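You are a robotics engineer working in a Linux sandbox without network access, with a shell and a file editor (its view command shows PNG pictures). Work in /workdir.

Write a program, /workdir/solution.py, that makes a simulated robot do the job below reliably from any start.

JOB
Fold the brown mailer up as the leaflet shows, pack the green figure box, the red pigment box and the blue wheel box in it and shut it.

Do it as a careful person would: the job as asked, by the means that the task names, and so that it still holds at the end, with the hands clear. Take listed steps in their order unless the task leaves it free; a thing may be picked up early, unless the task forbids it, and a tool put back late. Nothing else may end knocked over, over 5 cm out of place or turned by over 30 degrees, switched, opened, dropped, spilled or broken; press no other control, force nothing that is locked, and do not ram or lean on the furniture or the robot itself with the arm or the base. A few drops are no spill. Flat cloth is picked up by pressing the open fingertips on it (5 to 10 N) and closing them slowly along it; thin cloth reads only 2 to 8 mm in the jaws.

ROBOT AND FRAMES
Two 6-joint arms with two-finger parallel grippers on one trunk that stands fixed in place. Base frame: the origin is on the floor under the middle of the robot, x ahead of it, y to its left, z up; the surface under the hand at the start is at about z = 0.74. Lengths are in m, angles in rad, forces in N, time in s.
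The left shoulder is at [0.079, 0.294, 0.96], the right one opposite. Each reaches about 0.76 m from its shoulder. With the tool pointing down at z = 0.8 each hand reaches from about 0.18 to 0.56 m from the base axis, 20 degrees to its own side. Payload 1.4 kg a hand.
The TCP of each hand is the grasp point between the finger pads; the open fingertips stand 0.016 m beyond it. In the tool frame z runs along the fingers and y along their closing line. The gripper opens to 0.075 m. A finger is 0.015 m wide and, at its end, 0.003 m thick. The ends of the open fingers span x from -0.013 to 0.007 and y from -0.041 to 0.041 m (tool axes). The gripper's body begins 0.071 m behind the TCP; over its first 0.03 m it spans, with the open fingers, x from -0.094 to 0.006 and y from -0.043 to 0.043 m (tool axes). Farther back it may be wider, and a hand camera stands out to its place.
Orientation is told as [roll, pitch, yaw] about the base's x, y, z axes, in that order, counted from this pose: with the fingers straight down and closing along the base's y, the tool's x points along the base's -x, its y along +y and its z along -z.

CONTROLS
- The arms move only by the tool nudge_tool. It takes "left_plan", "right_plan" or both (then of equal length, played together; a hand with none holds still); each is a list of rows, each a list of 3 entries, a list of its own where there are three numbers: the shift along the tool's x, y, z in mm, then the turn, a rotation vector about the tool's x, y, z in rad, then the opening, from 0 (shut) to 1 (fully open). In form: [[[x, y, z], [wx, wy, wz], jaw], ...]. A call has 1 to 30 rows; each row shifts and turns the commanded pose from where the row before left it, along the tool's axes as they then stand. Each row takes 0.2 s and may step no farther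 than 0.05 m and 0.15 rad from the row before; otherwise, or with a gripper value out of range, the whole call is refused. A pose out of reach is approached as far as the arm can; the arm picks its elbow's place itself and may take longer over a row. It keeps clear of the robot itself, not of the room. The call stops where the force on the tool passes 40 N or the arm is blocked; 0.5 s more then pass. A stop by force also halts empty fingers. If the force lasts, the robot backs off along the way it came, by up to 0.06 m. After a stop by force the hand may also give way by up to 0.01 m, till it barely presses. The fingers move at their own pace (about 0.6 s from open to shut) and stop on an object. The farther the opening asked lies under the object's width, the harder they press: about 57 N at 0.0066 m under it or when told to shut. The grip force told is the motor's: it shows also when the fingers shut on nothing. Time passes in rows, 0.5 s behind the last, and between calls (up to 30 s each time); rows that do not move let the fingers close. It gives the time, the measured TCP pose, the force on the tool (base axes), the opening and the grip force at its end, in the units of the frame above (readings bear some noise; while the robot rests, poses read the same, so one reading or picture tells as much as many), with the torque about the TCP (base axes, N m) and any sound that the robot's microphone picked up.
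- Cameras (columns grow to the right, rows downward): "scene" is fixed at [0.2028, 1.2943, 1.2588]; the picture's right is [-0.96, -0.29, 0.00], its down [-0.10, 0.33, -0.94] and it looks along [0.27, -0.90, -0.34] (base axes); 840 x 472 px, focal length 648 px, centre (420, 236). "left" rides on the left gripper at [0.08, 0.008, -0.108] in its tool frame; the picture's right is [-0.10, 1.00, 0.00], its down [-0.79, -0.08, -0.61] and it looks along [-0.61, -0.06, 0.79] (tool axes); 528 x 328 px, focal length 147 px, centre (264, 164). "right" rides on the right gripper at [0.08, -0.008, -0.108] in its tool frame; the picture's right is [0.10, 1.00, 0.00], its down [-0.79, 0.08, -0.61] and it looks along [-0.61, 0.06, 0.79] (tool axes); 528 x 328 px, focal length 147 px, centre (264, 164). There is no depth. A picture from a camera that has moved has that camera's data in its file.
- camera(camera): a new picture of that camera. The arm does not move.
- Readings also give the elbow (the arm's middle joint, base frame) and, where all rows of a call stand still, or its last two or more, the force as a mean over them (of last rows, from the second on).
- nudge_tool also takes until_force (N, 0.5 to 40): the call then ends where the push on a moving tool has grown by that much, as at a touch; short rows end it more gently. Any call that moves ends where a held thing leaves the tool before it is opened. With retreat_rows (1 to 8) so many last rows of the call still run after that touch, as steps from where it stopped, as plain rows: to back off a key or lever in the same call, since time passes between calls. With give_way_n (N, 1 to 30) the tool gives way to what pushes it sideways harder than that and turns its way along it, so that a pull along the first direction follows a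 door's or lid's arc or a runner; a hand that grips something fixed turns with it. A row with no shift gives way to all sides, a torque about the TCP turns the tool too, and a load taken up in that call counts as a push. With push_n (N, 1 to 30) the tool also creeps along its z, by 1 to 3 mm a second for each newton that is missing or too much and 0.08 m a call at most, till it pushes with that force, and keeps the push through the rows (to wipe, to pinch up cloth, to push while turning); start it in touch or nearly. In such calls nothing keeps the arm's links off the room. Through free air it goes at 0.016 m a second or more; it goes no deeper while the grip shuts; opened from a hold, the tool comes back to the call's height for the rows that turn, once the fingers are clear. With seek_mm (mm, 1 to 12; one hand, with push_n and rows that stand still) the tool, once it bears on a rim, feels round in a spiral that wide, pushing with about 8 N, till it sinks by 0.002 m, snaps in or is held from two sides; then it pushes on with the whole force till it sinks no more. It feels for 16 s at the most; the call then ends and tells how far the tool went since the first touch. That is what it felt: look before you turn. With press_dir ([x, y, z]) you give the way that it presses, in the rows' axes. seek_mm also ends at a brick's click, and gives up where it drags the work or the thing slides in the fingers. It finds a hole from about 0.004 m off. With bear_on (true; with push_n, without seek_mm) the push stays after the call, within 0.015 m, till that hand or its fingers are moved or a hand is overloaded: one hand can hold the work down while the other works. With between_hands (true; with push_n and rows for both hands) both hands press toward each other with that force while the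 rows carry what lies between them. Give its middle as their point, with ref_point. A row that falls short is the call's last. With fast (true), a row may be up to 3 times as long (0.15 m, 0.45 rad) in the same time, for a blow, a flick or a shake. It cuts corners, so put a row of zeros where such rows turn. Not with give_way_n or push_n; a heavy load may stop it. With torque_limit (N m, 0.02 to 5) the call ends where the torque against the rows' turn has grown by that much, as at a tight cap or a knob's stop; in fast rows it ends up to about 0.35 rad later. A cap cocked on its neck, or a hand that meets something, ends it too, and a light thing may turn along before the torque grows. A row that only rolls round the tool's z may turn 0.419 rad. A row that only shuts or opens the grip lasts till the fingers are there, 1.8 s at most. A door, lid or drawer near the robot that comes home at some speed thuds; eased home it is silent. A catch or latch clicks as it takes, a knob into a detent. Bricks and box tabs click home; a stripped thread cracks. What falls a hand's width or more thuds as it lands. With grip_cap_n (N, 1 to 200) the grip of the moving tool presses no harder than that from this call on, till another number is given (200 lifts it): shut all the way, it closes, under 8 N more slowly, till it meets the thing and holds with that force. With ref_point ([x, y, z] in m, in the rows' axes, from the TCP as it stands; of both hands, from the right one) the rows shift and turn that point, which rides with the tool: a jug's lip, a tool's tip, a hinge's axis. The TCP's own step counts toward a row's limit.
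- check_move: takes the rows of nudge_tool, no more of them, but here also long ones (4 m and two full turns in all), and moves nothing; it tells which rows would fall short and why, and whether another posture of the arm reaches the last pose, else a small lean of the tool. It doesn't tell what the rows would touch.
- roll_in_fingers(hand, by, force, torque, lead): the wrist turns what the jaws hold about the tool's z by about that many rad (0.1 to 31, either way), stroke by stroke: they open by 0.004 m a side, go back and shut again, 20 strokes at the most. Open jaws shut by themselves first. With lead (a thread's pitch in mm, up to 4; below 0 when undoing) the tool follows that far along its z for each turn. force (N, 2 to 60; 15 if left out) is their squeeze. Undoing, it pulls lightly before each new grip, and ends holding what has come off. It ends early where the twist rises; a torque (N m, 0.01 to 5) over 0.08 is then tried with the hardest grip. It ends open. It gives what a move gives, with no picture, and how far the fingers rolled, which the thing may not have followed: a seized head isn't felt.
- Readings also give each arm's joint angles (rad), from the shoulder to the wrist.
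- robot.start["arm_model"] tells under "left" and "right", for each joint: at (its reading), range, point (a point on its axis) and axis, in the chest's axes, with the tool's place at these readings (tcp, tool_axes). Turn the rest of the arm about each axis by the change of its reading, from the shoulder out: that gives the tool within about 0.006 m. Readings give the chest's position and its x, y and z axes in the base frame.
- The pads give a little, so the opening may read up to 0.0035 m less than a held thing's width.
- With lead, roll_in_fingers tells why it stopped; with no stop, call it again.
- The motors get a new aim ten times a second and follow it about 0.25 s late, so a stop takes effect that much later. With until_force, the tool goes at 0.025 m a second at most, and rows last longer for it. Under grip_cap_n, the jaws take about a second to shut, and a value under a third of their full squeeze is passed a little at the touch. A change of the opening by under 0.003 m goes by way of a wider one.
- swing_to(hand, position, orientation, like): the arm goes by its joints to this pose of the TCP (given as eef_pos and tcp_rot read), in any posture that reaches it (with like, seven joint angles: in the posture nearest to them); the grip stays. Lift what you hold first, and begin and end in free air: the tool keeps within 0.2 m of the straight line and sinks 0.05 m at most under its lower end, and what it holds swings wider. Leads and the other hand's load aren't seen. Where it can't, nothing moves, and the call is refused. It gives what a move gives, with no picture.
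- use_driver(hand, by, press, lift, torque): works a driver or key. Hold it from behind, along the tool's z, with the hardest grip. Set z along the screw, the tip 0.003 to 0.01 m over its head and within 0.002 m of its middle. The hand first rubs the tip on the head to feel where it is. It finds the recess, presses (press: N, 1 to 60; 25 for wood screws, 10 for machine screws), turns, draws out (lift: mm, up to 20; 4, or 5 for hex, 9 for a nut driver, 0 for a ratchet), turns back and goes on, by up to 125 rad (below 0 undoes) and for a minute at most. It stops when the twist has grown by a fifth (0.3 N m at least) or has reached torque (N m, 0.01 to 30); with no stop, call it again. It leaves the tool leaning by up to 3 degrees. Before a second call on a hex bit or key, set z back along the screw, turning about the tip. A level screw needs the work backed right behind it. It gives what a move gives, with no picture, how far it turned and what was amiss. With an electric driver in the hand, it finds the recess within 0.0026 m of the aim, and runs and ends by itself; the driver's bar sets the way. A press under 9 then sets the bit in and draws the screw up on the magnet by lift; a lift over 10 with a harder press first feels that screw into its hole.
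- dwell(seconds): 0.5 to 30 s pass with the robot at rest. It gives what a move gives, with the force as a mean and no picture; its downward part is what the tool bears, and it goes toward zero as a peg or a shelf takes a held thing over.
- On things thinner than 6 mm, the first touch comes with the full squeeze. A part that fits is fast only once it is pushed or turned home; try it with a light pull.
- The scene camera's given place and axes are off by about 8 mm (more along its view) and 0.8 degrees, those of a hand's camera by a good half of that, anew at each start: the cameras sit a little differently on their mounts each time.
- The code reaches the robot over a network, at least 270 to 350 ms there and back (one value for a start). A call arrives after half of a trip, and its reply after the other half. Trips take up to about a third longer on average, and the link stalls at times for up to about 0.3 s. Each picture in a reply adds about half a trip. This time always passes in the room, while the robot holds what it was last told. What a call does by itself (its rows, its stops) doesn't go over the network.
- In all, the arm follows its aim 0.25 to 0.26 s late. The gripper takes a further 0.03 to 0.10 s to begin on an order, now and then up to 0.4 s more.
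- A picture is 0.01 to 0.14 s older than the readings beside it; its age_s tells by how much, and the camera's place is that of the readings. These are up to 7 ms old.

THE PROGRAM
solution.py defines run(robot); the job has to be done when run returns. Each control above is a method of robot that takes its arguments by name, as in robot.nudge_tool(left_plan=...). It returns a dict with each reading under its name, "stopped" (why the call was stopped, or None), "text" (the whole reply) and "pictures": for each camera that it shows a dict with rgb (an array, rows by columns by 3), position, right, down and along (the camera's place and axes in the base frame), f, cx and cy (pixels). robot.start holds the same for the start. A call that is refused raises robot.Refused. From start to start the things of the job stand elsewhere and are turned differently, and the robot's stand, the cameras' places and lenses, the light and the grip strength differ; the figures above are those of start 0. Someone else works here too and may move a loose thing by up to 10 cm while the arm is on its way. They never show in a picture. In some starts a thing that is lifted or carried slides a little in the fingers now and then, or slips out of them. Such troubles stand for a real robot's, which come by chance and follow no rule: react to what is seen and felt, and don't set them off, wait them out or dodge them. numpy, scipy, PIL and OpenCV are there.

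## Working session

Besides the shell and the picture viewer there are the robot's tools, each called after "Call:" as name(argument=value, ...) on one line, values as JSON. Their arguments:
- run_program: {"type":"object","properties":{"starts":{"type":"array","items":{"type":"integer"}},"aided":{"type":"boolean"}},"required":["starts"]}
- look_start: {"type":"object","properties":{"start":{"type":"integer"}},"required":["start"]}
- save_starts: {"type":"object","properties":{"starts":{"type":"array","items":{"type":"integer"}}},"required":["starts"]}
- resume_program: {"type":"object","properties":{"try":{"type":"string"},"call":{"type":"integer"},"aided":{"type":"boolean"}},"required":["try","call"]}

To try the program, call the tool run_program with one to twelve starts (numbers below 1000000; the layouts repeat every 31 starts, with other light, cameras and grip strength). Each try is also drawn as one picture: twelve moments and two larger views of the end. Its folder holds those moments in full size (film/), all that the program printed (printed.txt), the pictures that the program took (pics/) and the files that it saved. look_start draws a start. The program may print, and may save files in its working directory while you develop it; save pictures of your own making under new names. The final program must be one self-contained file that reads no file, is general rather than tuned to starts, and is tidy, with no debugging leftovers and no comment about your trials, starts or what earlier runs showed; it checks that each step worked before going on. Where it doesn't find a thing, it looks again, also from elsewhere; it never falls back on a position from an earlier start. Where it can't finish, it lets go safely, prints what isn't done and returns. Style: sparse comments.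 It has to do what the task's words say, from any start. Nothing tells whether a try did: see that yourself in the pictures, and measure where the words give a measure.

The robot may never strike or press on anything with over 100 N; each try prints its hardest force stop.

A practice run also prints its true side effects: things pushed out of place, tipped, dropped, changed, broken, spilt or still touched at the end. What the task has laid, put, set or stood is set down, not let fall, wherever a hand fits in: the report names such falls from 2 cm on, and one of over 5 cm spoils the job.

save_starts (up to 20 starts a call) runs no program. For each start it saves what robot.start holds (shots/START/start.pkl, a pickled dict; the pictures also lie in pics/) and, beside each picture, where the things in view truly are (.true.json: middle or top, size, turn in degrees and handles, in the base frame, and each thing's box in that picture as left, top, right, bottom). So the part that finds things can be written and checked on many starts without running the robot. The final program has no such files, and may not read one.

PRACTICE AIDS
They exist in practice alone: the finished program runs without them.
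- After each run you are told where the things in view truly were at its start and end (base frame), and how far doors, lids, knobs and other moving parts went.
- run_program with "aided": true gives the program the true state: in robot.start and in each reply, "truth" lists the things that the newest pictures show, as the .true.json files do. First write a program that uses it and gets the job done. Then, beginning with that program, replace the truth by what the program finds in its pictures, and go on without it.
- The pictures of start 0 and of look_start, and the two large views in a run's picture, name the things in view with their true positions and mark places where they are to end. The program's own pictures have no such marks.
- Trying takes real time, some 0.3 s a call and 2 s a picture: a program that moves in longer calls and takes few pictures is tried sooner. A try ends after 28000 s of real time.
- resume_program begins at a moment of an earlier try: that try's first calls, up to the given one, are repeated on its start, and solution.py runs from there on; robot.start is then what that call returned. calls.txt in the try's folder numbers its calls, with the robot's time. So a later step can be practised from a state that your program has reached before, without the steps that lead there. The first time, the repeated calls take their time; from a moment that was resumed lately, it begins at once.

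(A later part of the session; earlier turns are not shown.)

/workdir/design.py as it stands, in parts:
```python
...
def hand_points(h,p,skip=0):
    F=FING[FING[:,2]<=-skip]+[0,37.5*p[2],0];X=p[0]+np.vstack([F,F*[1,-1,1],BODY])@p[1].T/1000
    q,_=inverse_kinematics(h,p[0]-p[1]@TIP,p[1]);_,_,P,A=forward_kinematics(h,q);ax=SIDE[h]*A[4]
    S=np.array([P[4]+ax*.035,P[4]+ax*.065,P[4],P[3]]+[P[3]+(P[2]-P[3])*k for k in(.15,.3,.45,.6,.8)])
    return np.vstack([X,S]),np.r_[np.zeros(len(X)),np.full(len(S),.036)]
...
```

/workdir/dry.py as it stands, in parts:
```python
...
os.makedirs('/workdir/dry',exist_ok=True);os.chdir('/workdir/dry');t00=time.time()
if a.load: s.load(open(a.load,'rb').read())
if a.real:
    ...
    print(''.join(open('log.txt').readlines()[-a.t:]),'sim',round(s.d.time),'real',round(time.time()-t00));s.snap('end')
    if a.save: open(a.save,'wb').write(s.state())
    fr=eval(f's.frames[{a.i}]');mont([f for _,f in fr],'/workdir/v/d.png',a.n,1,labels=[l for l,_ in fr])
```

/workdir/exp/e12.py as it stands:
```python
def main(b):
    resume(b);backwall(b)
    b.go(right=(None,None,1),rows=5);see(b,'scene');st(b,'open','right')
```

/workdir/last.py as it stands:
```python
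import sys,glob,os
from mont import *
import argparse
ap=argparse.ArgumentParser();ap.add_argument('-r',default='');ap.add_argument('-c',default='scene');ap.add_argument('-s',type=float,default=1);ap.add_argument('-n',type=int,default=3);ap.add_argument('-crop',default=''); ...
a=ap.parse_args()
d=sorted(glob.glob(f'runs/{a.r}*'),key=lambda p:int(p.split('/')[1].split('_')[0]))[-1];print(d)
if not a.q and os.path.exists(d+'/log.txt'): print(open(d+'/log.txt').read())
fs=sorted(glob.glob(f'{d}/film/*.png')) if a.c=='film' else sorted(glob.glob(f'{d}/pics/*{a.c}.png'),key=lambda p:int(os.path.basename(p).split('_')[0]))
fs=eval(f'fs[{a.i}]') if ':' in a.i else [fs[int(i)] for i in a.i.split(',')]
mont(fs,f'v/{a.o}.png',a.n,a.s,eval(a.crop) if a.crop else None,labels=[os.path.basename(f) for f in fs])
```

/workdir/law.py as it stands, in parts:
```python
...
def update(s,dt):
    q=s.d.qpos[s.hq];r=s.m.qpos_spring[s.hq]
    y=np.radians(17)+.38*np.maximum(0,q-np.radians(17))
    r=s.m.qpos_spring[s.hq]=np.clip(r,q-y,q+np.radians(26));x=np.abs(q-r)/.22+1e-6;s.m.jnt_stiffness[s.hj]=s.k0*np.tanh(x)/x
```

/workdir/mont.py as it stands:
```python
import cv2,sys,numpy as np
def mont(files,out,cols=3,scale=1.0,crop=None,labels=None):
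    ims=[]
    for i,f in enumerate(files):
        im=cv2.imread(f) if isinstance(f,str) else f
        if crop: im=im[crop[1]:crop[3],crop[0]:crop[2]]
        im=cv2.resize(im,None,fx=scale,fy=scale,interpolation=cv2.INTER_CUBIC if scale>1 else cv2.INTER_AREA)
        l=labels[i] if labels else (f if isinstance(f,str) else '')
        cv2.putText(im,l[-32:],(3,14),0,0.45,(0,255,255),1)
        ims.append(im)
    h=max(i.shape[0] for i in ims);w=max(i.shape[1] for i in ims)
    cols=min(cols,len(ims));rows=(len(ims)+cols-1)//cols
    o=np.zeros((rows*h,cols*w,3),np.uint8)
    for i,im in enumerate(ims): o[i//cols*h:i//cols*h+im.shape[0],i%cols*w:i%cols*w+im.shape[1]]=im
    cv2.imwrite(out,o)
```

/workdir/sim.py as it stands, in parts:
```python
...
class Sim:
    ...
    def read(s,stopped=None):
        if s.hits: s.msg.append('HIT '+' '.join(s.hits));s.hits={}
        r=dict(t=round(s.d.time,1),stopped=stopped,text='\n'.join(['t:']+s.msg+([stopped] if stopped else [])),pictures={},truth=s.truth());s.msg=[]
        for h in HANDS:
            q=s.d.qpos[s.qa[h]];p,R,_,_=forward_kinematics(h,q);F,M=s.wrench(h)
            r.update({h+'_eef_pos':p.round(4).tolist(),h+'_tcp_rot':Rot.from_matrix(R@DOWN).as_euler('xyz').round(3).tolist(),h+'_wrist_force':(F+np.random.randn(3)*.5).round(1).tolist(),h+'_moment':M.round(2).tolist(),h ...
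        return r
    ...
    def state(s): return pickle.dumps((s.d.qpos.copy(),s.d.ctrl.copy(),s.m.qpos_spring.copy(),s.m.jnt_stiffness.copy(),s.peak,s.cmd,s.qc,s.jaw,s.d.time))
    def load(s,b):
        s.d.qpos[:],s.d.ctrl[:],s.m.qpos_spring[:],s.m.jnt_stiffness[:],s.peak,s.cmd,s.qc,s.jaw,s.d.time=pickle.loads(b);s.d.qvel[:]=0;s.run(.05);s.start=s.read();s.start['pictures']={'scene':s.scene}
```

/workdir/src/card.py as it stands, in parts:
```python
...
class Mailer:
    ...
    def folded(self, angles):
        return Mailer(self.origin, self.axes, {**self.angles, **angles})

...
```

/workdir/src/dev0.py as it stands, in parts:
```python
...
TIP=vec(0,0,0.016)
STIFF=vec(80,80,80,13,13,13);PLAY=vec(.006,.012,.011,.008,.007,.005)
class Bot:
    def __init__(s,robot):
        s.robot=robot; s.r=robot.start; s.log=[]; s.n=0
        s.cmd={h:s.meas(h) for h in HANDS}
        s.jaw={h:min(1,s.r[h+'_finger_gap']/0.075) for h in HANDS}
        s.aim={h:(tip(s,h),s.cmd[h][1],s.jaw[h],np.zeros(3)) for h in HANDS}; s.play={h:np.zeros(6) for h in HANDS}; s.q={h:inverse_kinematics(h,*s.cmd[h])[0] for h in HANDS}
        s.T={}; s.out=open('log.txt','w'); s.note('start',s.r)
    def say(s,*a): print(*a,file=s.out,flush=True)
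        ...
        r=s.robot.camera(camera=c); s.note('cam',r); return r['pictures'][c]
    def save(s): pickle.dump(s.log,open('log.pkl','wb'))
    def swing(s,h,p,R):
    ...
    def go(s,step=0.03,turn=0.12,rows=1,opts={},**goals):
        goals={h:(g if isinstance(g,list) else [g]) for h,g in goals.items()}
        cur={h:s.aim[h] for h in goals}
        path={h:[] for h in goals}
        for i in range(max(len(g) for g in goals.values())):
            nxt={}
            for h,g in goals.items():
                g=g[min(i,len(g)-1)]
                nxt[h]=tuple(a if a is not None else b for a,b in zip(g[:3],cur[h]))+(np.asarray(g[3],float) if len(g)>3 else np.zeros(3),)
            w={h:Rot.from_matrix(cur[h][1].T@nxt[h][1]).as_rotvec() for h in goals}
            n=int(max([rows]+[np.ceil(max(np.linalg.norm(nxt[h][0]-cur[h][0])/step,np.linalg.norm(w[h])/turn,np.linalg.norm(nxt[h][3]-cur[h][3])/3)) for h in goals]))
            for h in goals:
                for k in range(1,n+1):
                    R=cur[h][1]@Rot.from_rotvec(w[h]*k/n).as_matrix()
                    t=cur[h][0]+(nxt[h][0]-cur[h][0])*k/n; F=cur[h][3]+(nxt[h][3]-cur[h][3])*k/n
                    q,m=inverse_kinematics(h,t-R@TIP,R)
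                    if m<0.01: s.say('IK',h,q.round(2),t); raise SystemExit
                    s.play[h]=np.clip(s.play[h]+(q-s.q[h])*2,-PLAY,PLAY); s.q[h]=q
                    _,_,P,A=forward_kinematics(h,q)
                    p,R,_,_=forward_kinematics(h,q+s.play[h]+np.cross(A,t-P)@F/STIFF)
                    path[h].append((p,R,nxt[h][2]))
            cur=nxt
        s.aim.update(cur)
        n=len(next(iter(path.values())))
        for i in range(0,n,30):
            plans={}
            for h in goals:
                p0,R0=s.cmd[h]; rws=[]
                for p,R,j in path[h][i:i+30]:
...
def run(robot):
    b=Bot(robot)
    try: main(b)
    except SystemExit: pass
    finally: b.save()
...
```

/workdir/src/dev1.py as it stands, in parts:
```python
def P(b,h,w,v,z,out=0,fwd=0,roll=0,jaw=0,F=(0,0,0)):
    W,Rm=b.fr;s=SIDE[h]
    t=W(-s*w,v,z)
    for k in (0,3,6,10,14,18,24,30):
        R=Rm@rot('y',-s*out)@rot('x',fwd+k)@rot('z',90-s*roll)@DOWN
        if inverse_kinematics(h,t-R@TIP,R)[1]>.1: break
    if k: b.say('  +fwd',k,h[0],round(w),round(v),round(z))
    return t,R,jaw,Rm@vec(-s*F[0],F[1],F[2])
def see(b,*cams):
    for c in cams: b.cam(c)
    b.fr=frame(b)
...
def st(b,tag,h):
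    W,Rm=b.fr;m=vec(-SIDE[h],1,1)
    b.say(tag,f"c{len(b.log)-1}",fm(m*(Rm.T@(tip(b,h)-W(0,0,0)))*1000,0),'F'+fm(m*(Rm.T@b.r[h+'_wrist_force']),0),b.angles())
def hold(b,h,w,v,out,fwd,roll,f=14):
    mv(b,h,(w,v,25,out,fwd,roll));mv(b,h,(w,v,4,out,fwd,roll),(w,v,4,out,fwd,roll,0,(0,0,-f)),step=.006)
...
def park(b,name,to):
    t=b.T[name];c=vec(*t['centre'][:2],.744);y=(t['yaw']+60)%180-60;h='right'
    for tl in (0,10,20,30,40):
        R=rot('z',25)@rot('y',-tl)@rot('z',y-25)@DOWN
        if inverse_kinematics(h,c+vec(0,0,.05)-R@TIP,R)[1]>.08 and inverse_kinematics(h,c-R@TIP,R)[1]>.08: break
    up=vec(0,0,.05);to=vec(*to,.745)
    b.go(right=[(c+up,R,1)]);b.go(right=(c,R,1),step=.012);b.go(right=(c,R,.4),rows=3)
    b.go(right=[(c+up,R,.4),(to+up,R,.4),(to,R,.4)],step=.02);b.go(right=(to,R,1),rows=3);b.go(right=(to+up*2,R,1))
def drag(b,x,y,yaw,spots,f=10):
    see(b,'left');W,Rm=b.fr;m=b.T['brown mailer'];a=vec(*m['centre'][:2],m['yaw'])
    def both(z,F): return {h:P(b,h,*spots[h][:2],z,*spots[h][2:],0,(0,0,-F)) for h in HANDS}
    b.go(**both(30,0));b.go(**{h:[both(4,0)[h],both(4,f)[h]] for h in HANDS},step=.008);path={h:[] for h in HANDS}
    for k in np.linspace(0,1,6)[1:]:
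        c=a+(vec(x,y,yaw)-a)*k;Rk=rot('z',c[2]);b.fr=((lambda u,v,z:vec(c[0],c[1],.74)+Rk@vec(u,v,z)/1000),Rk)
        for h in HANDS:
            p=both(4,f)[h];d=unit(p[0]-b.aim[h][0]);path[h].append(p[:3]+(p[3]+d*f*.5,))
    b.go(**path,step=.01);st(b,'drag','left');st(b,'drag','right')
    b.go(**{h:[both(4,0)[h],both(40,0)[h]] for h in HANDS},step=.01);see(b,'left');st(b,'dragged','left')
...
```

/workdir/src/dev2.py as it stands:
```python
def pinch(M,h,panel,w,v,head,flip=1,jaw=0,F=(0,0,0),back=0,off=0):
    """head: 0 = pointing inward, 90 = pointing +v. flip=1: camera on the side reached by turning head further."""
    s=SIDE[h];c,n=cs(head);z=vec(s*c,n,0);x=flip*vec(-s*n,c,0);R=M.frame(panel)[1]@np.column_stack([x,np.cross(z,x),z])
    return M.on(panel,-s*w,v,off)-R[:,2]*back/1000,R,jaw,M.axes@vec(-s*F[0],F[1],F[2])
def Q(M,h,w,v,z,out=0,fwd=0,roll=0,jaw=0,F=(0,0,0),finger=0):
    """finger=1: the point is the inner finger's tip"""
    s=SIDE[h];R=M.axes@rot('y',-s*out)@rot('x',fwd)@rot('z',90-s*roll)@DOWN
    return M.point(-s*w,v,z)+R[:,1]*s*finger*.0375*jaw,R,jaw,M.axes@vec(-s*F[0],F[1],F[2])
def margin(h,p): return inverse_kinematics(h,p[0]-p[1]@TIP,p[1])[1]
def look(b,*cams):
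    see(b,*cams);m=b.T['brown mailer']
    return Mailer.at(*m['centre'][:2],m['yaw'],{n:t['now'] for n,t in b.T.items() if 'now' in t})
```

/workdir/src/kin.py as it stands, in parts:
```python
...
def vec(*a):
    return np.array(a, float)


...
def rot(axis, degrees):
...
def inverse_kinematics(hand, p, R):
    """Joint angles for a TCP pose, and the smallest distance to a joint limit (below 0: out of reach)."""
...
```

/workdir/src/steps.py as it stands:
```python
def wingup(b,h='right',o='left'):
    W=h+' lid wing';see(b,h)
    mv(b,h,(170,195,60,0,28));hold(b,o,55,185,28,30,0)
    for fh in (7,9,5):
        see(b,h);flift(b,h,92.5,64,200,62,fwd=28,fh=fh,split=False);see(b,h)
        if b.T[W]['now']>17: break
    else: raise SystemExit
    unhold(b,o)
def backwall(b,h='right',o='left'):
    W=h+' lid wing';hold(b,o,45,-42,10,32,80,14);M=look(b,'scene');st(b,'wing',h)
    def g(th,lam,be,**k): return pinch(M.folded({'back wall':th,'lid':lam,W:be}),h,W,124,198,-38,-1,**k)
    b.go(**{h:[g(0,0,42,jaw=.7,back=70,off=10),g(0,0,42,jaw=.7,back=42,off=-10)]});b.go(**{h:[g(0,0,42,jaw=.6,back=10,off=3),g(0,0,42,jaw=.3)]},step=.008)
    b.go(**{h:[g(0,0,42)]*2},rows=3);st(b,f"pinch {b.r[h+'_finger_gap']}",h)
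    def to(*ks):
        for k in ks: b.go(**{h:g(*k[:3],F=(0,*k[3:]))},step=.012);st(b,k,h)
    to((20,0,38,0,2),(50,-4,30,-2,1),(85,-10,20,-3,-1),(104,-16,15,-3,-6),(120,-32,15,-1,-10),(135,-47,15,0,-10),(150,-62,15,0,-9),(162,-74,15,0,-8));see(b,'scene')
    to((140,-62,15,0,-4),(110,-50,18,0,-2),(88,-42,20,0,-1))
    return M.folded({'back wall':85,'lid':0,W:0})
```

View /workdir/v/d.png

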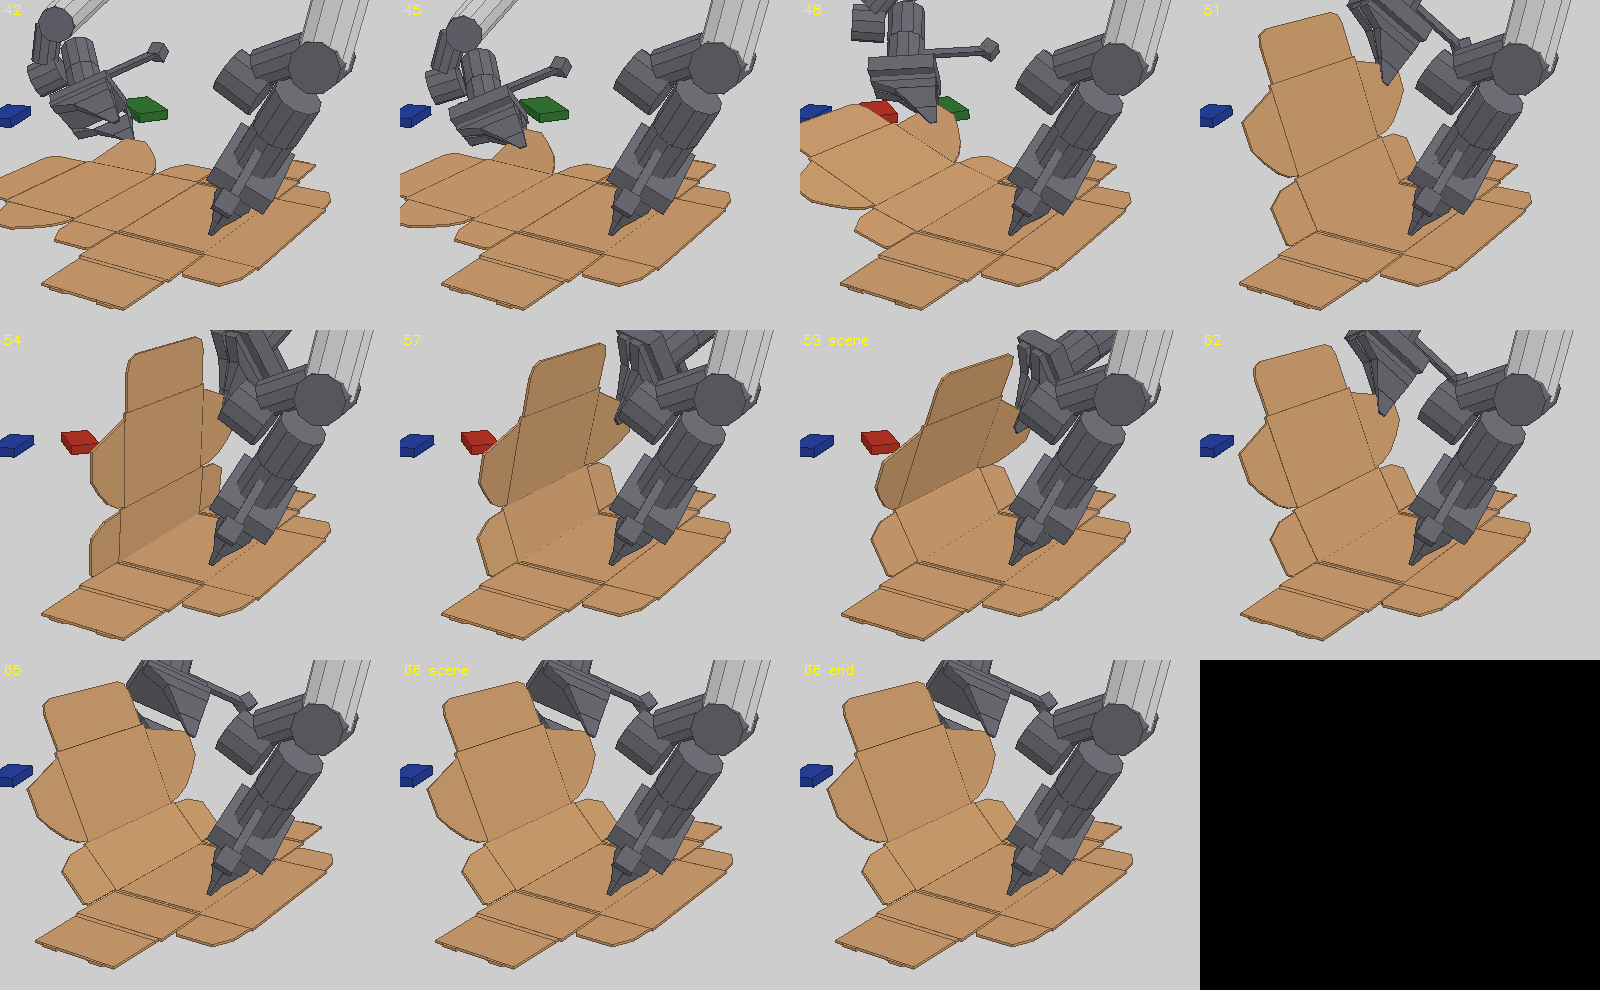

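```bash
cd /workdir && python - <<'E'
s=open('src/dev0.py').read()
s=s.replace("(np.asarray(g[3],float) if len(g)>3 else np.zeros(3),)","(np.r_[g[3],np.zeros(6-len(g[3]))] if len(g)>3 else np.zeros(6),)").replace("s.jaw[h],np.zeros(3))","s.jaw[h],np.zeros(6))").replace("np.cross(A,t-P)@F/STIFF","(np.cross(A,t-P)@F[:3]+A@F[3:])/STIFF")
open('src/dev0.py','w').write(s)
s=open('src/dev2.py').read()
s=s.replace("back=0,off=0)","back=0,off=0,Mu=0)").replace("-R[:,2]*back/1000,R,jaw,M.axes@vec(-s*F[0],F[1],F[2])","-R[:,2]*back/1000,R,jaw,np.r_[M.axes@vec(-s*F[0],F[1],F[2]),M.axes[:,0]*Mu]")
open('src/dev2.py','w').write(s)
s=open('src/steps.py').read()
a=s.index("    def to(*ks)");e=s.index("    return M.folded({'back wall':85")
s=s[:a]+"""    def to(*ks):
        for k in ks: b.go(**{h:g(*k[:3],F=rot('x',k[0])@vec(0,0,k[3]),Mu=k[4])},step=.012);st(b,k,h)
    to((20,0,38,2,0),(50,0,30,3,-.15),(90,0,20,3,-.15),(105,-15,15,7,-.65),(120,-30,15,7,-.6),(135,-45,15,7,-.55),(150,-60,15,7,-.45),(160,-72,15,7,-.35));see(b,'scene')
    to((140,-62,15,5,-.3),(110,-50,18,3,-.2),(88,-42,20,0,0))
"""+s[e:]
s=s.replace("hold(b,o,45,-42,10,32,80,14)","hold(b,o,-45,-38,20,28,70,14)")
open('src/steps.py','w').write(s)
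E
./mk e12; python dry.py 26 -nb -load w1 -e 3 -v "[(-100,-20)]" -i 6: -save w2
```

```text
wing c7 183,202,61 F0,-0,-0 M379,35,-130,t0 rlw:24
STOP stopped: 40 N
TXT stopped: 40 N
TXT HIT table~right_hand
pinch 0.0016 c10 112,201,28 F1,-2,-1 M386,47,-131,t0 rlw:40
TXT HIT table~right_hand
(20, 0, 38, 2, 0) c11 116,182,72 F1,-0,-2 M383,49,-132,t4 bw:8 fw:4 l:8 rlw:37
(50, 0, 30, 3, -0.15) c12 119,134,120 F-0,2,1 M382,54,-133,t3 bw:34 fw:3 l:12 rlw:27
(90, 0, 20, 3, -0.15) c13 120,44,139 F1,2,1 M368,72,-134,t2 bw:63 l:25 rfe:2 rlw:16 row:2
(105, -15, 15, 7, -0.65) c14 115,24,146 F1,5,7 M360,80,-131,t2 bw:79 l:8 rfe:2 rlw:13 row:2
(120, -30, 15, 7, -0.6) c15 110,17,147 F3,5,9 M357,83,-130,t1 bw:81 l:8 rlw:16 row:1
(135, -45, 15, 7, -0.55) c16 104,13,147 F4,5,15 M350,88,-126,t1 bw:78 l:13 rlw:22
(150, -60, 15, 7, -0.45) c17 98,16,141 F2,6,14 M342,91,-121,t1 bw:67 l:29 rlw:30
(160, -72, 15, 7, -0.35) c18 100,25,128 F0,10,12 M342,91,-121,t3 bw:52 l:48 rfe:3 rlw:33 row:3
(140, -62, 15, 5, -0.3) c20 137,84,137 F-1,7,8 M341,91,-122,t5 bw:58 l:30 rfe:4 rlw:28 row:4
(110, -50, 18, 3, -0.2) c21 169,84,118 F-0,-0,-1 M300,98,-131,t1 bw:39 l:18 rlw:18
(88, -42, 20, 0, 0) c22 171,135,118 F-0,-0,-3 M337,78,-134,t2 bw:36 l:11 rlw:18
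open c24 127,146,123 F-1,1,-1 M341,66,-130,t0 bw:38 l:23 rlw:24
 sim 65 real 10
```

```bash
cd /workdir && python - <<'E'
s=open('src/dev0.py').read()
s=s.replace("    try: main(b)\n","    b.__dict__.update(robot.__dict__.get('botstate',{}))\n    try: main(b)\n").replace("def save(s): pickle","def save(s): pickle.dump({k:getattr(s,k,None) for k in('aim','cmd','play','q','jaw','M')},open('bot.pkl','wb'),) if not setattr(s,'M',None) else 0;pickle")
open('src/dev0.py','w').write(s)
s=open('dry.py').read()
s=s.replace("s.load(open(a.load,'rb').read())","s.load(open(a.load,'rb').read());s.botstate=pickle.load(open(a.load+'.bot','rb')) if os.path.exists(a.load+'.bot') else {}").replace("write(s.state())","write(s.state());os.system(f'cp bot.pkl {a.save}.bot')")
open('dry.py','w').write(s)
s=open('src/steps.py').read()
a=s.index("def backwall")
s=s[:a]+'''def wingpinch(b,h='right',o='left'):
    W=h+' lid wing';hold(b,o,-45,-38,20,28,70,14);M=look(b,'scene');st(b,'wing',h)
    def g(be,psi,**k): return pinch(M.folded({W:be}),h,W,124,198,-psi,-1,**k)
    b.go(**{h:[g(42,20,jaw=.6,back=70,off=10),g(42,20,jaw=.6,back=42,off=-12)]});b.go(**{h:[g(46,22,jaw=.6,back=15,off=0),g(58,35,jaw=.4)]},step=.008)
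    b.go(**{h:[g(58,35)]*2},rows=3);st(b,f"pinch {b.r[h+'_finger_gap']}",h)
def backwall(b,h='right',o='left'):
    W=h+' lid wing';M=look(b,'scene')
    def g(th,lam,be,**k): return pinch(M.folded({'back wall':th,'lid':lam,W:be}),h,W,124,198,-35,-1,**k)
    def to(*ks):
        for k in ks: b.go(**{h:g(*k[:3],F=rot('x',k[0])@vec(0,k[5] if len(k)>5 else 0,k[3]),Mu=k[4])},step=.012);st(b,k,h)
    to((20,0,45,2,0),(50,0,30,3,-.15),(90,0,20,3,-.15),(105,-15,15,7,-.65),(120,-30,15,7,-.6),(135,-45,15,7,-.55),(150,-60,15,7,-.45),(160,-72,15,7,-.35));see(b,'scene')
    to((140,-62,15,5,-.3),(110,-50,18,3,-.2),(88,-42,20,0,0))
'''
open('src/steps.py','w').write(s)
E
cat > x <<'E'
#!/bin/sh
# ./x 'body of main' dry-args
printf 'def main(b):\n    %s\n' "$1" > exp/x.py; shift; ./mk x; [ $# -gt 0 ] && python dry.py 26 "$@"
E
chmod +x x; ./x 'resume(b);wingpinch(b)' -nb -load w1 -save w2; ./x "backwall(b);b.go(right=(None,None,1),rows=5);see(b,'scene');st(b,'open','right')" -nb -load w2 -e 2 -v "[(-100,-20)]"
```

```text
wing c7 183,202,61 F-1,-1,1 M379,35,-130,t0 rlw:24
pinch 0.0019 c10 110,198,30 F1,-0,0 M379,35,-130,t0 rlw:58
 sim 45 real 8
(20, 0, 45, 2, 0) c2 117,183,68 F-0,0,-2 M381,34,-130,t0 bw:17 l:4 rlw:45
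(50, 0, 30, 3, -0.15) c3 124,139,116 F-0,2,-1 M388,36,-132,t0 bw:46 l:6 rlw:29
(90, 0, 20, 3, -0.15) c4 122,52,141 F-0,2,-0 M392,43,-133,t0 bw:85 l:5 rlw:18
(105, -15, 15, 7, -0.65) c5 123,30,138 F0,2,10 M392,43,-133,t0 bw:107 l:-18 rlw:12
(120, -30, 15, 7, -0.6) c6 124,6,125 F1,2,6 M392,42,-134,t0 bw:129 l:-41 rlw:11
(135, -45, 15, 7, -0.55) c7 125,-5,114 F-0,1,8 M392,42,-134,t0 bw:140 lbe:-3 l:-52 rbe:-2 rlw:11
(150, -60, 15, 7, -0.45) c8 124,-13,104 F1,1,14 M393,43,-133,t0 bw:149 lbe:-7 l:-60 rbe:-6 rlw:12
(160, -72, 15, 7, -0.35) c9 123,-15,95 F4,-0,15 M394,44,-133,t0 bw:157 lbe:-14 l:-70 rbe:-14 rlw:12
(140, -62, 15, 5, -0.3) c11 138,7,114 F-2,5,4 M392,49,-133,t0 bw:139 lbe:-4 l:-62 rbe:-4 rlw:11
(110, -50, 18, 3, -0.2) c12 139,55,132 F4,2,5 M392,48,-133,t0 bw:109 l:-51 rlw:15
(88, -42, 20, 0, 0) c13 136,98,130 F7,0,6 M394,49,-133,t0 bw:87 l:-43 rlw:18
open c15 141,101,130 F-0,-0,0 M396,48,-132,t0 bw:86 l:-46 rlw:25
 sim 65 real 13
```

```bash
cd /workdir && cat >> src/steps.py <<'E'
def dragto(b,x,y,yaw):
    for i in range(4):
        a=look(b,'left').place;d=vec(x,y,yaw)-a
        if np.hypot(*d[:2])<.012 and abs(d[2])<4: break
        drag(b,*(a+d*1.15),dict(left=(85,20,20,10,0),right=(85,40,25,10,0)))
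E
./x "resume(b);dragto(b,.375,.035,-130);wingup(b);wingpinch(b);backwall(b);see(b,'scene','left')" -real 024:18 -t 45 | grep -v fwd
```

```text
drag c9 91,5,4 F3,-6,11 M377,34,-118,t0 
drag c9 85,53,4 F-3,3,11 M377,34,-118,t0 
dragged c11 70,46,39 F0,0,0 M377,34,-118,t0 
drag c16 86,7,4 F2,-7,10 M374,34,-123,t0 
drag c16 83,50,4 F-3,6,10 M374,34,-123,t0 
dragged c18 83,32,39 F1,-0,1 M374,34,-123,t0 
drag c23 85,10,4 F1,-6,10 M374,34,-124,t0 
drag c23 83,49,4 F-3,6,9 M374,34,-124,t0 
dragged c25 84,30,39 F0,1,1 M374,34,-125,t0 
drag c30 85,11,4 F1,-6,11 M374,35,-125,t0 
drag c30 83,48,4 F-3,6,10 M374,35,-125,t0 
dragged c32 84,29,39 F-0,0,-0 M374,35,-125,t0 
pre c43 159,201,2 F8,-0,2 M374,35,-125,t0 
TXT HIT NEAR:left_hand~right_w1
arc c44 131,200,56 F6,0,5 M374,35,-125,t0 rlw:53
off c45 184,201,60 F-0,0,-0 M374,35,-125,t0 rlw:24
wing c50 183,201,60 F0,-1,0 M374,35,-125,t0 rlw:24
TXT HIT blue wheel box~right_hand
TXT HIT blue wheel box~right_hand
pinch 0.0019 c53 112,200,33 F1,-0,0 M374,35,-125,t0 rlw:58
(20, 0, 45, 2, 0) c55 119,184,69 F1,1,-1 M374,35,-125,t0 bw:15 l:5 rlw:46
(50, 0, 30, 3, -0.15) c56 124,141,117 F9,6,2 M376,35,-126,t0 bw:46 l:5 rlw:31
(90, 0, 20, 3, -0.15) c57 125,55,140 F-1,2,-0 M377,36,-126,t0 bw:85 l:6 rlw:21
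(105, -15, 15, 7, -0.65) c58 126,29,136 F-3,4,3 M378,37,-125,t0 bw:111 l:-22 rlw:15
(120, -30, 15, 7, -0.6) c59 127,9,123 F-4,3,4 M378,36,-126,t0 bw:130 l:-41 rlw:14
(135, -45, 15, 7, -0.55) c60 131,-6,108 F-7,-1,5 M379,38,-128,t0 bw:141 lbe:-3 l:-52 rbe:-3 rlw:12
(150, -60, 15, 7, -0.45) c61 130,-11,98 F-4,-0,13 M382,38,-128,t0 bw:147 lbe:-6 l:-57 rbe:-6 rlw:13
(160, -72, 15, 7, -0.35) c62 126,-12,92 F5,1,15 M383,41,-128,t0 bw:151 lbe:-10 l:-63 rbe:-10 rlw:13
TXT HIT NEAR:left_hand~rightf1
(140, -62, 15, 5, -0.3) c64 140,12,109 F8,4,4 M383,42,-129,t0 bw:131 l:-53 rlw:12
(110, -50, 18, 3, -0.2) c65 144,57,123 F5,4,1 M385,40,-130,t0 bw:101 l:-42 rlw:16
(88, -42, 20, 0, 0) c66 140,97,121 F-6,-4,6 M388,40,-128,t0 bw:83 l:-38 rlw:20
 sim 101 real 56
```

```bash
cd /workdir && sed -i 's/p\[3\]+d\*f\*.5/p[3]+d*f*.75/' src/dev1.py && sed -i 's/hold(b,o,55,185,28,30,0)/hold(b,o,62,185,28,33,0)/' src/steps.py && sed -i "s/    if k: b.say('  +fwd'.*//" src/dev1.py && ./x "resume(b);park(b,'blue wheel box',(.56,-.33));dragto(b,.375,.035,-130);wingup(b);wingpinch(b);backwall(b);see(b,'scene','left')"
```

```text
(no output)
```

Call:
resume_program(try="024_start26", call=18, aided=true)

```text
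start 26: the program ran to its end; ended at 57 s after 9 calls; force stops 0; side effects: none; picture: runs/029_start26/film.png
truly, at the start (base frame, m): brown mailer middle [0.42, 0.134, 0.741], turned -91.0 degrees; green figure box middle [0.544, -0.091, 0.748], turned -75.0 degrees; brown mailer inside top [0.424, 0.134, 0.743], turned -91.0 degrees; red pigment box middle [0.266, -0.082, 0.748], turned -80.0 degrees; blue wheel box middle [0.561, -0.29, 0.748], turned -114.0 degrees; brown mailer right inner wall middle [0.417, -0.085, 0.741], turned to 0.0 degrees (shut 90.0, open 0.0); brown mailer front wall middle [0.322, 0.135, 0.741], turned to 0.0 degrees (shut 90.0, open 0.0); brown mailer right wall top middle [0.418, -0.046, 0.741], turned to 0.0 degrees (shut 90.0, open 0.0); brown mailer right outer wall middle [0.418, -0.006, 0.741], turned to 0.0 degrees (shut 90.0, open 0.0); brown mailer right front ear middle [0.322, 0.007, 0.741], turned to -0.0 degrees (shut 90.0, open 0.0); brown mailer left front ear middle [0.325, 0.263, 0.741], turned to -0.0 degrees (shut 90.0, open 0.0); brown mailer left outer wall middle [0.422, 0.274, 0.741], turned to 0.0 degrees (shut 90.0, open 0.0); brown mailer right back ear middle [0.515, 0.005, 0.741], turned to 0.0 degrees (shut 90.0, open 0.0); brown mailer back wall middle [0.518, 0.133, 0.741], turned to -0.0 degrees (shut 90.0, open 0.0); brown mailer left wall top middle [0.422, 0.314, 0.741], turned to 0.0 degrees (shut 90.0, open 0.0); brown mailer left back ear middle [0.518, 0.26, 0.741], turned to 0.0 degrees (shut 90.0, open 0.0)
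truly, at the end (base frame, m): brown mailer middle [0.375, 0.078, 0.742], turned -91.0 degrees; green figure box middle [0.457, -0.297, 0.748], turned -73.0 degrees; brown mailer inside top [0.379, 0.078, 0.743], turned -91.0 degrees; red pigment box middle [0.357, -0.323, 0.748], turned -78.0 degrees; blue wheel box middle [0.562, -0.329, 0.748], turned -113.0 degrees; brown mailer front wall middle [0.277, 0.079, 0.742], turned to 0.2 degrees (shut 90.0, open 0.0); brown mailer left outer wall middle [0.376, 0.218, 0.742], turned to 0.0 degrees (shut 90.0, open 0.0); brown mailer back wall middle [0.473, 0.077, 0.742], turned to -0.0 degrees (shut 90.0, open 0.0); brown mailer left front ear middle [0.28, 0.207, 0.742], turned to 0.0 degrees (shut 90.0, open 0.0); brown mailer left wall top middle [0.377, 0.258, 0.742], turned to 0.0 degrees (shut 90.0, open 0.0); brown mailer left back ear middle [0.473, 0.204, 0.742], turned to 0.0 degrees (shut 90.0, open 0.0); brown mailer right outer wall middle [0.373, -0.062, 0.741], turned to -0.0 degrees (shut 90.0, open 0.0); brown mailer left inner wall middle [0.377, 0.297, 0.742], turned to 0.0 degrees (shut 90.0, open 0.0); brown mailer right front ear middle [0.277, -0.048, 0.742], turned to 0.3 degrees (shut 90.0, open 0.0); brown mailer right back ear middle [0.47, -0.051, 0.742], turned to 0.0 degrees (shut 90.0, open 0.0); brown mailer lid middle [0.569, 0.076, 0.741], turned to -0.0 degrees (shut 90.0, open 0.0)
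truly, parts that move: brown mailer right inner wall turns from 90 (shut) to 0 (open) degrees: 0 at the start, 0 to 0 on the way, 0 at the end; brown mailer front wall turns from 90 (shut) to 0 (open) degrees: 0 at the start, 0 to 0.2 on the way, 0.2 at the end; brown mailer right wall top turns from 90 (shut) to 0 (open) degrees: 0 at the start, 0 to 0.6 on the way, 0.6 at the end; brown mailer right outer wall turns from 90 (shut) to 0 (open) degrees: 0 at the start, 0 to 0 on the way, -0 at the end; brown mailer right front ear turns from 90 (shut) to 0 (open) degrees: -0 at the start, -0 to 0.3 on the way, 0.3 at the end; brown mailer left front ear turns from 90 (shut) to 0 (open) degrees: -0 at the start, -0 to -0 on the way, 0 at the end; brown mailer left outer wall turns from 90 (shut) to 0 (open) degrees: 0 at the start, 0 to 0 on the way, 0 at the end; brown mailer right back ear turns from 90 (shut) to 0 (open) degrees: 0 at the start, 0 to 0 on the way, 0 at the end
```

```bash
cd /workdir && cat runs/029*/log.txt | tail -5; sed -i 's/to=vec(\*to,.745)/to=vec(*to,.745);R0=rot("y",-20)@DOWN/; s/b.go(right=(to+up\*2,R,1))/b.go(right=[(to+up,R,1),(vec(.42,-.22,.85),R0,1)])/' src/dev1.py; ./x "resume(b);b.go(right=(vec(.45,-.22,.85),rot('y',-20)@DOWN,0));dragto(b,.375,.035,-130);wingup(b);wingpinch(b);backwall(b);see(b,'scene','left')"
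```

```text
TXT taken
IK right [ 0.02  1.29  0.24  1.61  1.57 -1.13] [ 0.56  -0.33   0.845]
```

Call:
resume_program(try="029_start26", call=27, aided=true)

```text
start 26: the program ran to its end; ended at 95 s after 24 calls; force stops 0; side effects: mailer back is still touched; wheel box is still touched; wheel box does not stay where it was left; picture: runs/030_start26/film.png
truly, at the start (base frame, m): brown mailer middle [0.42, 0.134, 0.741], turned -91.0 degrees; green figure box middle [0.544, -0.091, 0.748], turned -75.0 degrees; brown mailer inside top [0.424, 0.134, 0.743], turned -91.0 degrees; red pigment box middle [0.266, -0.082, 0.748], turned -80.0 degrees; blue wheel box middle [0.561, -0.29, 0.748], turned -114.0 degrees; brown mailer right inner wall middle [0.417, -0.085, 0.741], turned to 0.0 degrees (shut 90.0, open 0.0); brown mailer front wall middle [0.322, 0.135, 0.741], turned to 0.0 degrees (shut 90.0, open 0.0); brown mailer right wall top middle [0.418, -0.046, 0.741], turned to 0.0 degrees (shut 90.0, open 0.0); brown mailer right outer wall middle [0.418, -0.006, 0.741], turned to 0.0 degrees (shut 90.0, open 0.0); brown mailer right front ear middle [0.322, 0.007, 0.741], turned to -0.0 degrees (shut 90.0, open 0.0); brown mailer left front ear middle [0.325, 0.263, 0.741], turned to -0.0 degrees (shut 90.0, open 0.0); brown mailer left outer wall middle [0.422, 0.274, 0.741], turned to 0.0 degrees (shut 90.0, open 0.0); brown mailer right back ear middle [0.515, 0.005, 0.741], turned to 0.0 degrees (shut 90.0, open 0.0); brown mailer back wall middle [0.518, 0.133, 0.741], turned to -0.0 degrees (shut 90.0, open 0.0); brown mailer left wall top middle [0.422, 0.314, 0.741], turned to 0.0 degrees (shut 90.0, open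 0.0); brown mailer left back ear middle [0.518, 0.26, 0.741], turned to 0.0 degrees (shut 90.0, open 0.0)
truly, at the end (base frame, m): brown mailer middle [0.383, 0.063, 0.741], turned -102.0 degrees; green figure box middle [0.457, -0.297, 0.748], turned -73.0 degrees; brown mailer inside top [0.387, 0.062, 0.743], turned -102.0 degrees; red pigment box middle [0.357, -0.323, 0.748], turned -78.0 degrees; blue wheel box middle [0.38, -0.058, 0.762], turned 148.0 degrees; brown mailer right outer wall middle [0.355, -0.074, 0.741], turned to -0.0 degrees (shut 90.0, open 0.0); brown mailer back wall middle [0.48, 0.043, 0.742], turned to 0.0 degrees (shut 90.0, open 0.0); brown mailer right wall top middle [0.346, -0.113, 0.741], turned to 0.7 degrees (shut 90.0, open 0.0); brown mailer right back ear middle [0.452, -0.082, 0.742], turned to 0.1 degrees (shut 90.0, open 0.0); brown mailer left back ear middle [0.504, 0.168, 0.742], turned to 0.0 degrees (shut 90.0, open 0.0); brown mailer right inner wall middle [0.338, -0.151, 0.742], turned to 0.1 degrees (shut 90.0, open 0.0); brown mailer left outer wall middle [0.412, 0.2, 0.742], turned to 0.0 degrees (shut 90.0, open 0.0); brown mailer right front ear middle [0.263, -0.042, 0.742], turned to 0.1 degrees (shut 90.0, open 0.0); brown mailer lid middle [0.574, 0.023, 0.742], turned to -0.0 degrees (shut 90.0, open 0.0); brown mailer left wall top middle [0.42, 0.239, 0.742], turned to -0.0 degrees (shut 90.0, open 0.0); brown mailer left lid wing middle [0.598, 0.14, 0.742], turned to 0.1 degrees (shut 90.0, open 0.0)
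truly, parts that move: brown mailer right inner wall turns from 90 (shut) to 0 (open) degrees: 0 at the start, 0 to 0.1 on the way, 0.1 at the end; brown mailer front wall turns from 90 (shut) to 0 (open) degrees: 0 at the start, 0 to 0.2 on the way, 0.2 at the end; brown mailer right wall top turns from 90 (shut) to 0 (open) degrees: 0 at the start, 0 to 0.7 on the way, 0.7 at the end; brown mailer right outer wall turns from 90 (shut) to 0 (open) degrees: 0 at the start, 0 to 0 on the way, -0 at the end; brown mailer right front ear turns from 90 (shut) to 0 (open) degrees: -0 at the start, -0 to 0.3 on the way, 0.1 at the end; brown mailer left front ear turns from 90 (shut) to 0 (open) degrees: -0 at the start, -0 to -0 on the way, 0 at the end; brown mailer left outer wall turns from 90 (shut) to 0 (open) degrees: 0 at the start, 0 to 0 on the way, 0 at the end; brown mailer right back ear turns from 90 (shut) to 0 (open) degrees: 0 at the start, 0 to 0.1 on the way, 0.1 at the end
```

```bash
cd /workdir && python last.py -i=-2: -n 2
```

```text
runs/030_start26
STOP stopped in row 13 (right hand): the arm was blocked; the commanded pose is now t
TXT right hand out of reach, approached as far as the arm can: row 12 (row 12: the arm would meet the robot's body; short by 0.004 m and 0.035 rad)
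TXT stopped in row 13 (right hand): the arm was blocked; the commanded pose is now the measured one
drag c10 97,9,5 F0,-0,0 M379,72,-95,t0 
drag c10 42,59,26 F1,-0,-1 M379,72,-95,t0 
dragged c12 3,73,37 F0,1,0 M378,72,-95,t0 
STOP stopped in row 9 (right hand): the arm was blocked; the commanded pose is now th
TXT right hand out of reach, approached as far as the arm can: row 8 (row 8: the arm would meet the robot's body; short by 0.005 m and 0.035 rad)
TXT stopped in row 9 (right hand): the arm was blocked; the commanded pose is now the measured one
drag c17 99,5,4 F0,-0,0 M381,67,-99,t0 
drag c17 43,64,23 F0,-1,1 M381,67,-99,t0 
dragged c19 14,68,38 F1,-1,-1 M381,67,-99,t0 
TXT right hand out of reach, approached as far as the arm can: row 8 (row 8: the arm would meet the robot's body; short by 0.007 m and 0.052 rad)
```

```bash
cd /workdir && cat > /tmp/a.py <<'E'
exec(open('/workdir/design.py').read())
L=pickle.load(open('runs/030_start26/log.pkl','rb'))
t,r,c,q=L[-1];p,R=c['right'];print(p,inverse_kinematics('right',p,R),r['right_joint angles'])
X,rr=hand_points('right',(p+R@TIP,R,0));i=np.argmin(X[:-5,0]-rr[:-5]);print(X[i],rr[i],X[-9:].round(3))
E
python /tmp/a.py; python last.py -c film -i=-1: -q -s 1
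```

```text
[ 0.25366267 -0.11948171  0.71522929] (array([0.65799421, 0.5012186 , 2.48546837, 0.04481904, 1.68364633,
       1.4057733 ]), np.float64(0.5685316295005518)) [0.555, 0.496, 0.0, 2.267, -0.112, 1.552, 1.173]
[ 0.14696801 -0.06072384  0.83078344] 0.0 [[ 0.287 -0.125  0.889]
 [ 0.311 -0.106  0.892]
 [ 0.259 -0.146  0.885]
 [ 0.253 -0.151  0.959]
 [ 0.242 -0.16   0.994]
 [ 0.23  -0.169  1.029]
 [ 0.218 -0.178  1.063]
 [ 0.207 -0.186  1.098]
 [ 0.192 -0.198  1.145]]
runs/030_start26
```

View /workdir/v/a.png

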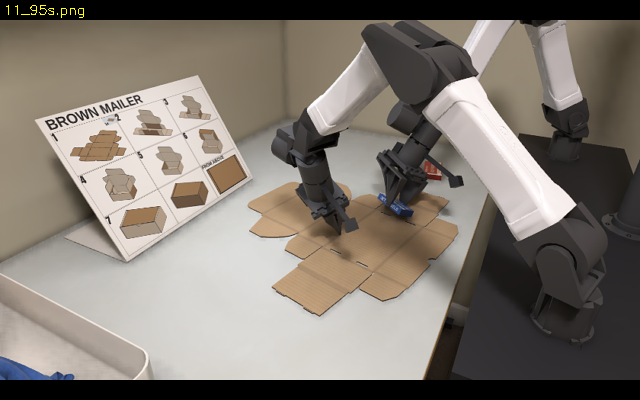

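```bash
cd /workdir && python - <<'E'
s=open('src/dev0.py').read()
s=s.replace("                    path[h].append((p,R,nxt[h][2]))","                    c=p+R@vec(.087,0,-.117)\n                    if min(c[0] if c[2]<.95 else 1,P[4][0]-.02 if P[4][2]<.96 else 1)<.17 and k==n: s.say('TRUNK',h,c.round(3),P[4].round(3))\n                    path[h].append((p,R,nxt[h][2]))")
open('src/dev0.py','w').write(s)
E
sed -i 's/left=(85,20,20,10,0),right=(85,40,25,10,0)/left=(80,0,15,5,0),right=(60,105,25,0,0)/' src/steps.py
./x "resume(b);b.go(right=(vec(.45,-.22,.85),rot('y',-20)@DOWN,1));dragto(b,.375,.035,-130);wingup(b);wingpinch(b);backwall(b);see(b,'scene','left')" -real 029:99 -t 45 | grep -v '^drag '
```

```text
dragged c12 78,9,40 F1,0,0 M381,22,-123,t0 
dragged c19 79,4,39 F0,0,-0 M373,44,-132,t0 
pre c31 159,200,2 F7,-1,3 M373,44,-132,t0 
arc c32 132,200,55 F6,1,6 M373,44,-132,t0 rlw:51
off c33 184,201,61 F1,0,0 M373,44,-132,t0 rlw:21
wing c38 183,201,61 F1,-1,0 M373,44,-132,t0 rlw:20
pinch 0.0018 c41 110,198,31 F3,2,2 M373,45,-132,t0 rlw:58
(20, 0, 45, 2, 0) c43 118,182,68 F2,0,-2 M375,44,-132,t0 bw:16 l:5 rlw:46
(50, 0, 30, 3, -0.15) c44 123,138,116 F1,1,-0 M382,47,-133,t0 bw:46 l:5 rlw:30
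(90, 0, 20, 3, -0.15) c45 123,52,140 F4,2,0 M386,54,-134,t0 bw:84 l:6 rlw:19
TRUNK right [ 0.162 -0.153  0.878] [ 0.214 -0.139  1.016]
(105, -15, 15, 7, -0.65) c46 124,31,139 F-0,5,2 M386,54,-134,t0 bw:105 l:-16 rlw:13
TRUNK right [ 0.146 -0.148  0.865] [ 0.201 -0.127  1.009]
(120, -30, 15, 7, -0.6) c47 124,7,126 F-1,4,3 M385,54,-134,t0 bw:127 l:-39 rlw:12
TRUNK right [ 0.134 -0.145  0.852] [ 0.19  -0.117  0.997]
(135, -45, 15, 7, -0.55) c48 124,-5,115 F-0,1,7 M385,54,-134,t0 bw:139 lbe:-2 l:-51 rbe:-2 rlw:12
TRUNK right [ 0.127 -0.144  0.836] [ 0.181 -0.11   0.982]
(150, -60, 15, 7, -0.45) c49 123,-13,106 F4,2,14 M386,54,-134,t0 bw:148 lbe:-6 l:-59 rbe:-6 rlw:13 rwt:1
TRUNK right [ 0.126 -0.148  0.826] [ 0.182 -0.111  0.972]
(160, -72, 15, 7, -0.35) c50 122,-15,97 F9,-2,17 M387,55,-134,t0 bw:156 lbe:-13 l:-69 rbe:-12 rlw:12 rwt:1
TRUNK right [ 0.152 -0.149  0.865] [ 0.219 -0.143  0.997]
TXT HIT NEAR:left_hand~rightf1
(140, -62, 15, 5, -0.3) c52 138,7,116 F-2,0,7 M385,61,-134,t0 bw:137 lbe:-3 l:-61 rbe:-3 rlw:12
(110, -50, 18, 3, -0.2) c53 139,57,133 F-2,2,3 M386,60,-134,t0 bw:107 l:-49 rlw:15
(88, -42, 20, 0, 0) c54 137,101,132 F-3,0,3 M390,58,-134,t0 bw:88 l:-43 rlw:19
 sim 88 real 63
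```

```bash
cd /workdir && python - <<'E'
s=open('src/steps.py').read()
a=s.index("    to((20,0,45");e=s.index("def dragto")
s=s[:a]+"""    to((20,0,45,2,0),(50,0,25,2,-.1),(90,0,0,2.5,-.12),(105,-15,-12,7,-.65),(120,-30,-15,7,-.6),(135,-45,-15,7,-.55),(150,-60,-15,7,-.45),(160,-72,-15,7,-.35));see(b,'scene')
    to((140,-62,-10,5,-.3),(110,-50,0,3,-.2),(88,-42,10,0,0))
"""+s[e:]
open('src/steps.py','w').write(s)
E
./x "resume(b);b.go(right=(vec(.45,-.22,.85),rot('y',-20)@DOWN,1));dragto(b,.378,.03,-126);wingup(b);wingpinch(b);backwall(b);see(b,'scene','left')"
```

```text
(no output)
```

Call:
resume_program(try="029_start26", call=27, aided=true)

```text
start 26: the program ran to its end; ended at 169 s after 66 calls; force stops 0; side effects: mailer lid is still touched; picture: runs/031_start26/film.png
truly, at the start (base frame, m): brown mailer middle [0.42, 0.134, 0.741], turned -91.0 degrees; green figure box middle [0.544, -0.091, 0.748], turned -75.0 degrees; brown mailer inside top [0.424, 0.134, 0.743], turned -91.0 degrees; red pigment box middle [0.266, -0.082, 0.748], turned -80.0 degrees; blue wheel box middle [0.561, -0.29, 0.748], turned -114.0 degrees; brown mailer right inner wall middle [0.417, -0.085, 0.741], turned to 0.0 degrees (shut 90.0, open 0.0); brown mailer front wall middle [0.322, 0.135, 0.741], turned to 0.0 degrees (shut 90.0, open 0.0); brown mailer right wall top middle [0.418, -0.046, 0.741], turned to 0.0 degrees (shut 90.0, open 0.0); brown mailer right outer wall middle [0.418, -0.006, 0.741], turned to 0.0 degrees (shut 90.0, open 0.0); brown mailer right front ear middle [0.322, 0.007, 0.741], turned to -0.0 degrees (shut 90.0, open 0.0); brown mailer left front ear middle [0.325, 0.263, 0.741], turned to -0.0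 degrees (shut 90.0, open 0.0); brown mailer left outer wall middle [0.422, 0.274, 0.741], turned to 0.0 degrees (shut 90.0, open 0.0); brown mailer right back ear middle [0.515, 0.005, 0.741], turned to 0.0 degrees (shut 90.0, open 0.0); brown mailer back wall middle [0.518, 0.133, 0.741], turned to -0.0 degrees (shut 90.0, open 0.0); brown mailer left wall top middle [0.422, 0.314, 0.741], turned to 0.0 degrees (shut 90.0, open 0.0); brown mailer left back ear middle [0.518, 0.26, 0.741], turned to 0.0 degrees (shut 90.0, open 0.0)
truly, at the end (base frame, m): brown mailer middle [0.379, 0.031, 0.742], turned -113.0 degrees; green figure box middle [0.457, -0.297, 0.748], turned -73.0 degrees; brown mailer inside top [0.382, 0.03, 0.743], turned -113.0 degrees; red pigment box middle [0.357, -0.323, 0.748], turned -78.0 degrees; blue wheel box middle [0.549, -0.321, 0.748], turned -117.0 degrees; brown mailer left lid wing middle [0.605, 0.064, 0.742], turned to 0.3 degrees (shut 90.0, open 0.0); brown mailer lid middle [0.557, -0.046, 0.741], turned to 0.0 degrees (shut 90.0, open 0.0); brown mailer right lid wing middle [0.51, -0.156, 0.741], turned to 0.0 degrees (shut 90.0, open 0.0); brown mailer left back ear middle [0.518, 0.11, 0.742], turned to 0.4 degrees (shut 90.0, open 0.0); brown mailer back wall middle [0.469, -0.008, 0.741], turned to -0.0 degrees (shut 90.0, open 0.0); brown mailer right back ear middle [0.417, -0.124, 0.742], turned to 0.2 degrees (shut 90.0, open 0.0); brown mailer tuck flap middle [0.642, -0.083, 0.742], turned to 0.0 degrees (shut 90.0, open 0.0); brown mailer left outer wall middle [0.434, 0.16, 0.741], turned to 0.0 degrees (shut 90.0, open 0.0); brown mailer right wall top middle [0.308, -0.134, 0.742], turned to 0.1 degrees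 (shut 90.0, open 0.0); brown mailer left wall top middle [0.45, 0.196, 0.741], turned to 0.0 degrees (shut 90.0, open 0.0); brown mailer right inner wall middle [0.292, -0.17, 0.742], turned to -0.0 degrees (shut 90.0, open 0.0)
truly, parts that move: brown mailer right inner wall turns from 90 (shut) to 0 (open) degrees: 0 at the start, 0 to 0 on the way, -0 at the end; brown mailer front wall turns from 90 (shut) to 0 (open) degrees: 0 at the start, 0 to 0.2 on the way, 0.2 at the end; brown mailer right wall top turns from 90 (shut) to 0 (open) degrees: 0 at the start, 0 to 0.6 on the way, 0.1 at the end; brown mailer right outer wall turns from 90 (shut) to 0 (open) degrees: 0 at the start, 0 to 0.1 on the way, -0 at the end; brown mailer right front ear turns from 90 (shut) to 0 (open) degrees: -0 at the start, -0 to 0.3 on the way, 0.3 at the end; brown mailer left front ear turns from 90 (shut) to 0 (open) degrees: -0 at the start, -0 to -0 on the way, 0 at the end; brown mailer left outer wall turns from 90 (shut) to 0 (open) degrees: 0 at the start, 0 to 0 on the way, 0 at the end; brown mailer right back ear turns from 90 (shut) to 0 (open) degrees: 0 at the start, 0 to 0.2 on the way, 0.2 at the end
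```

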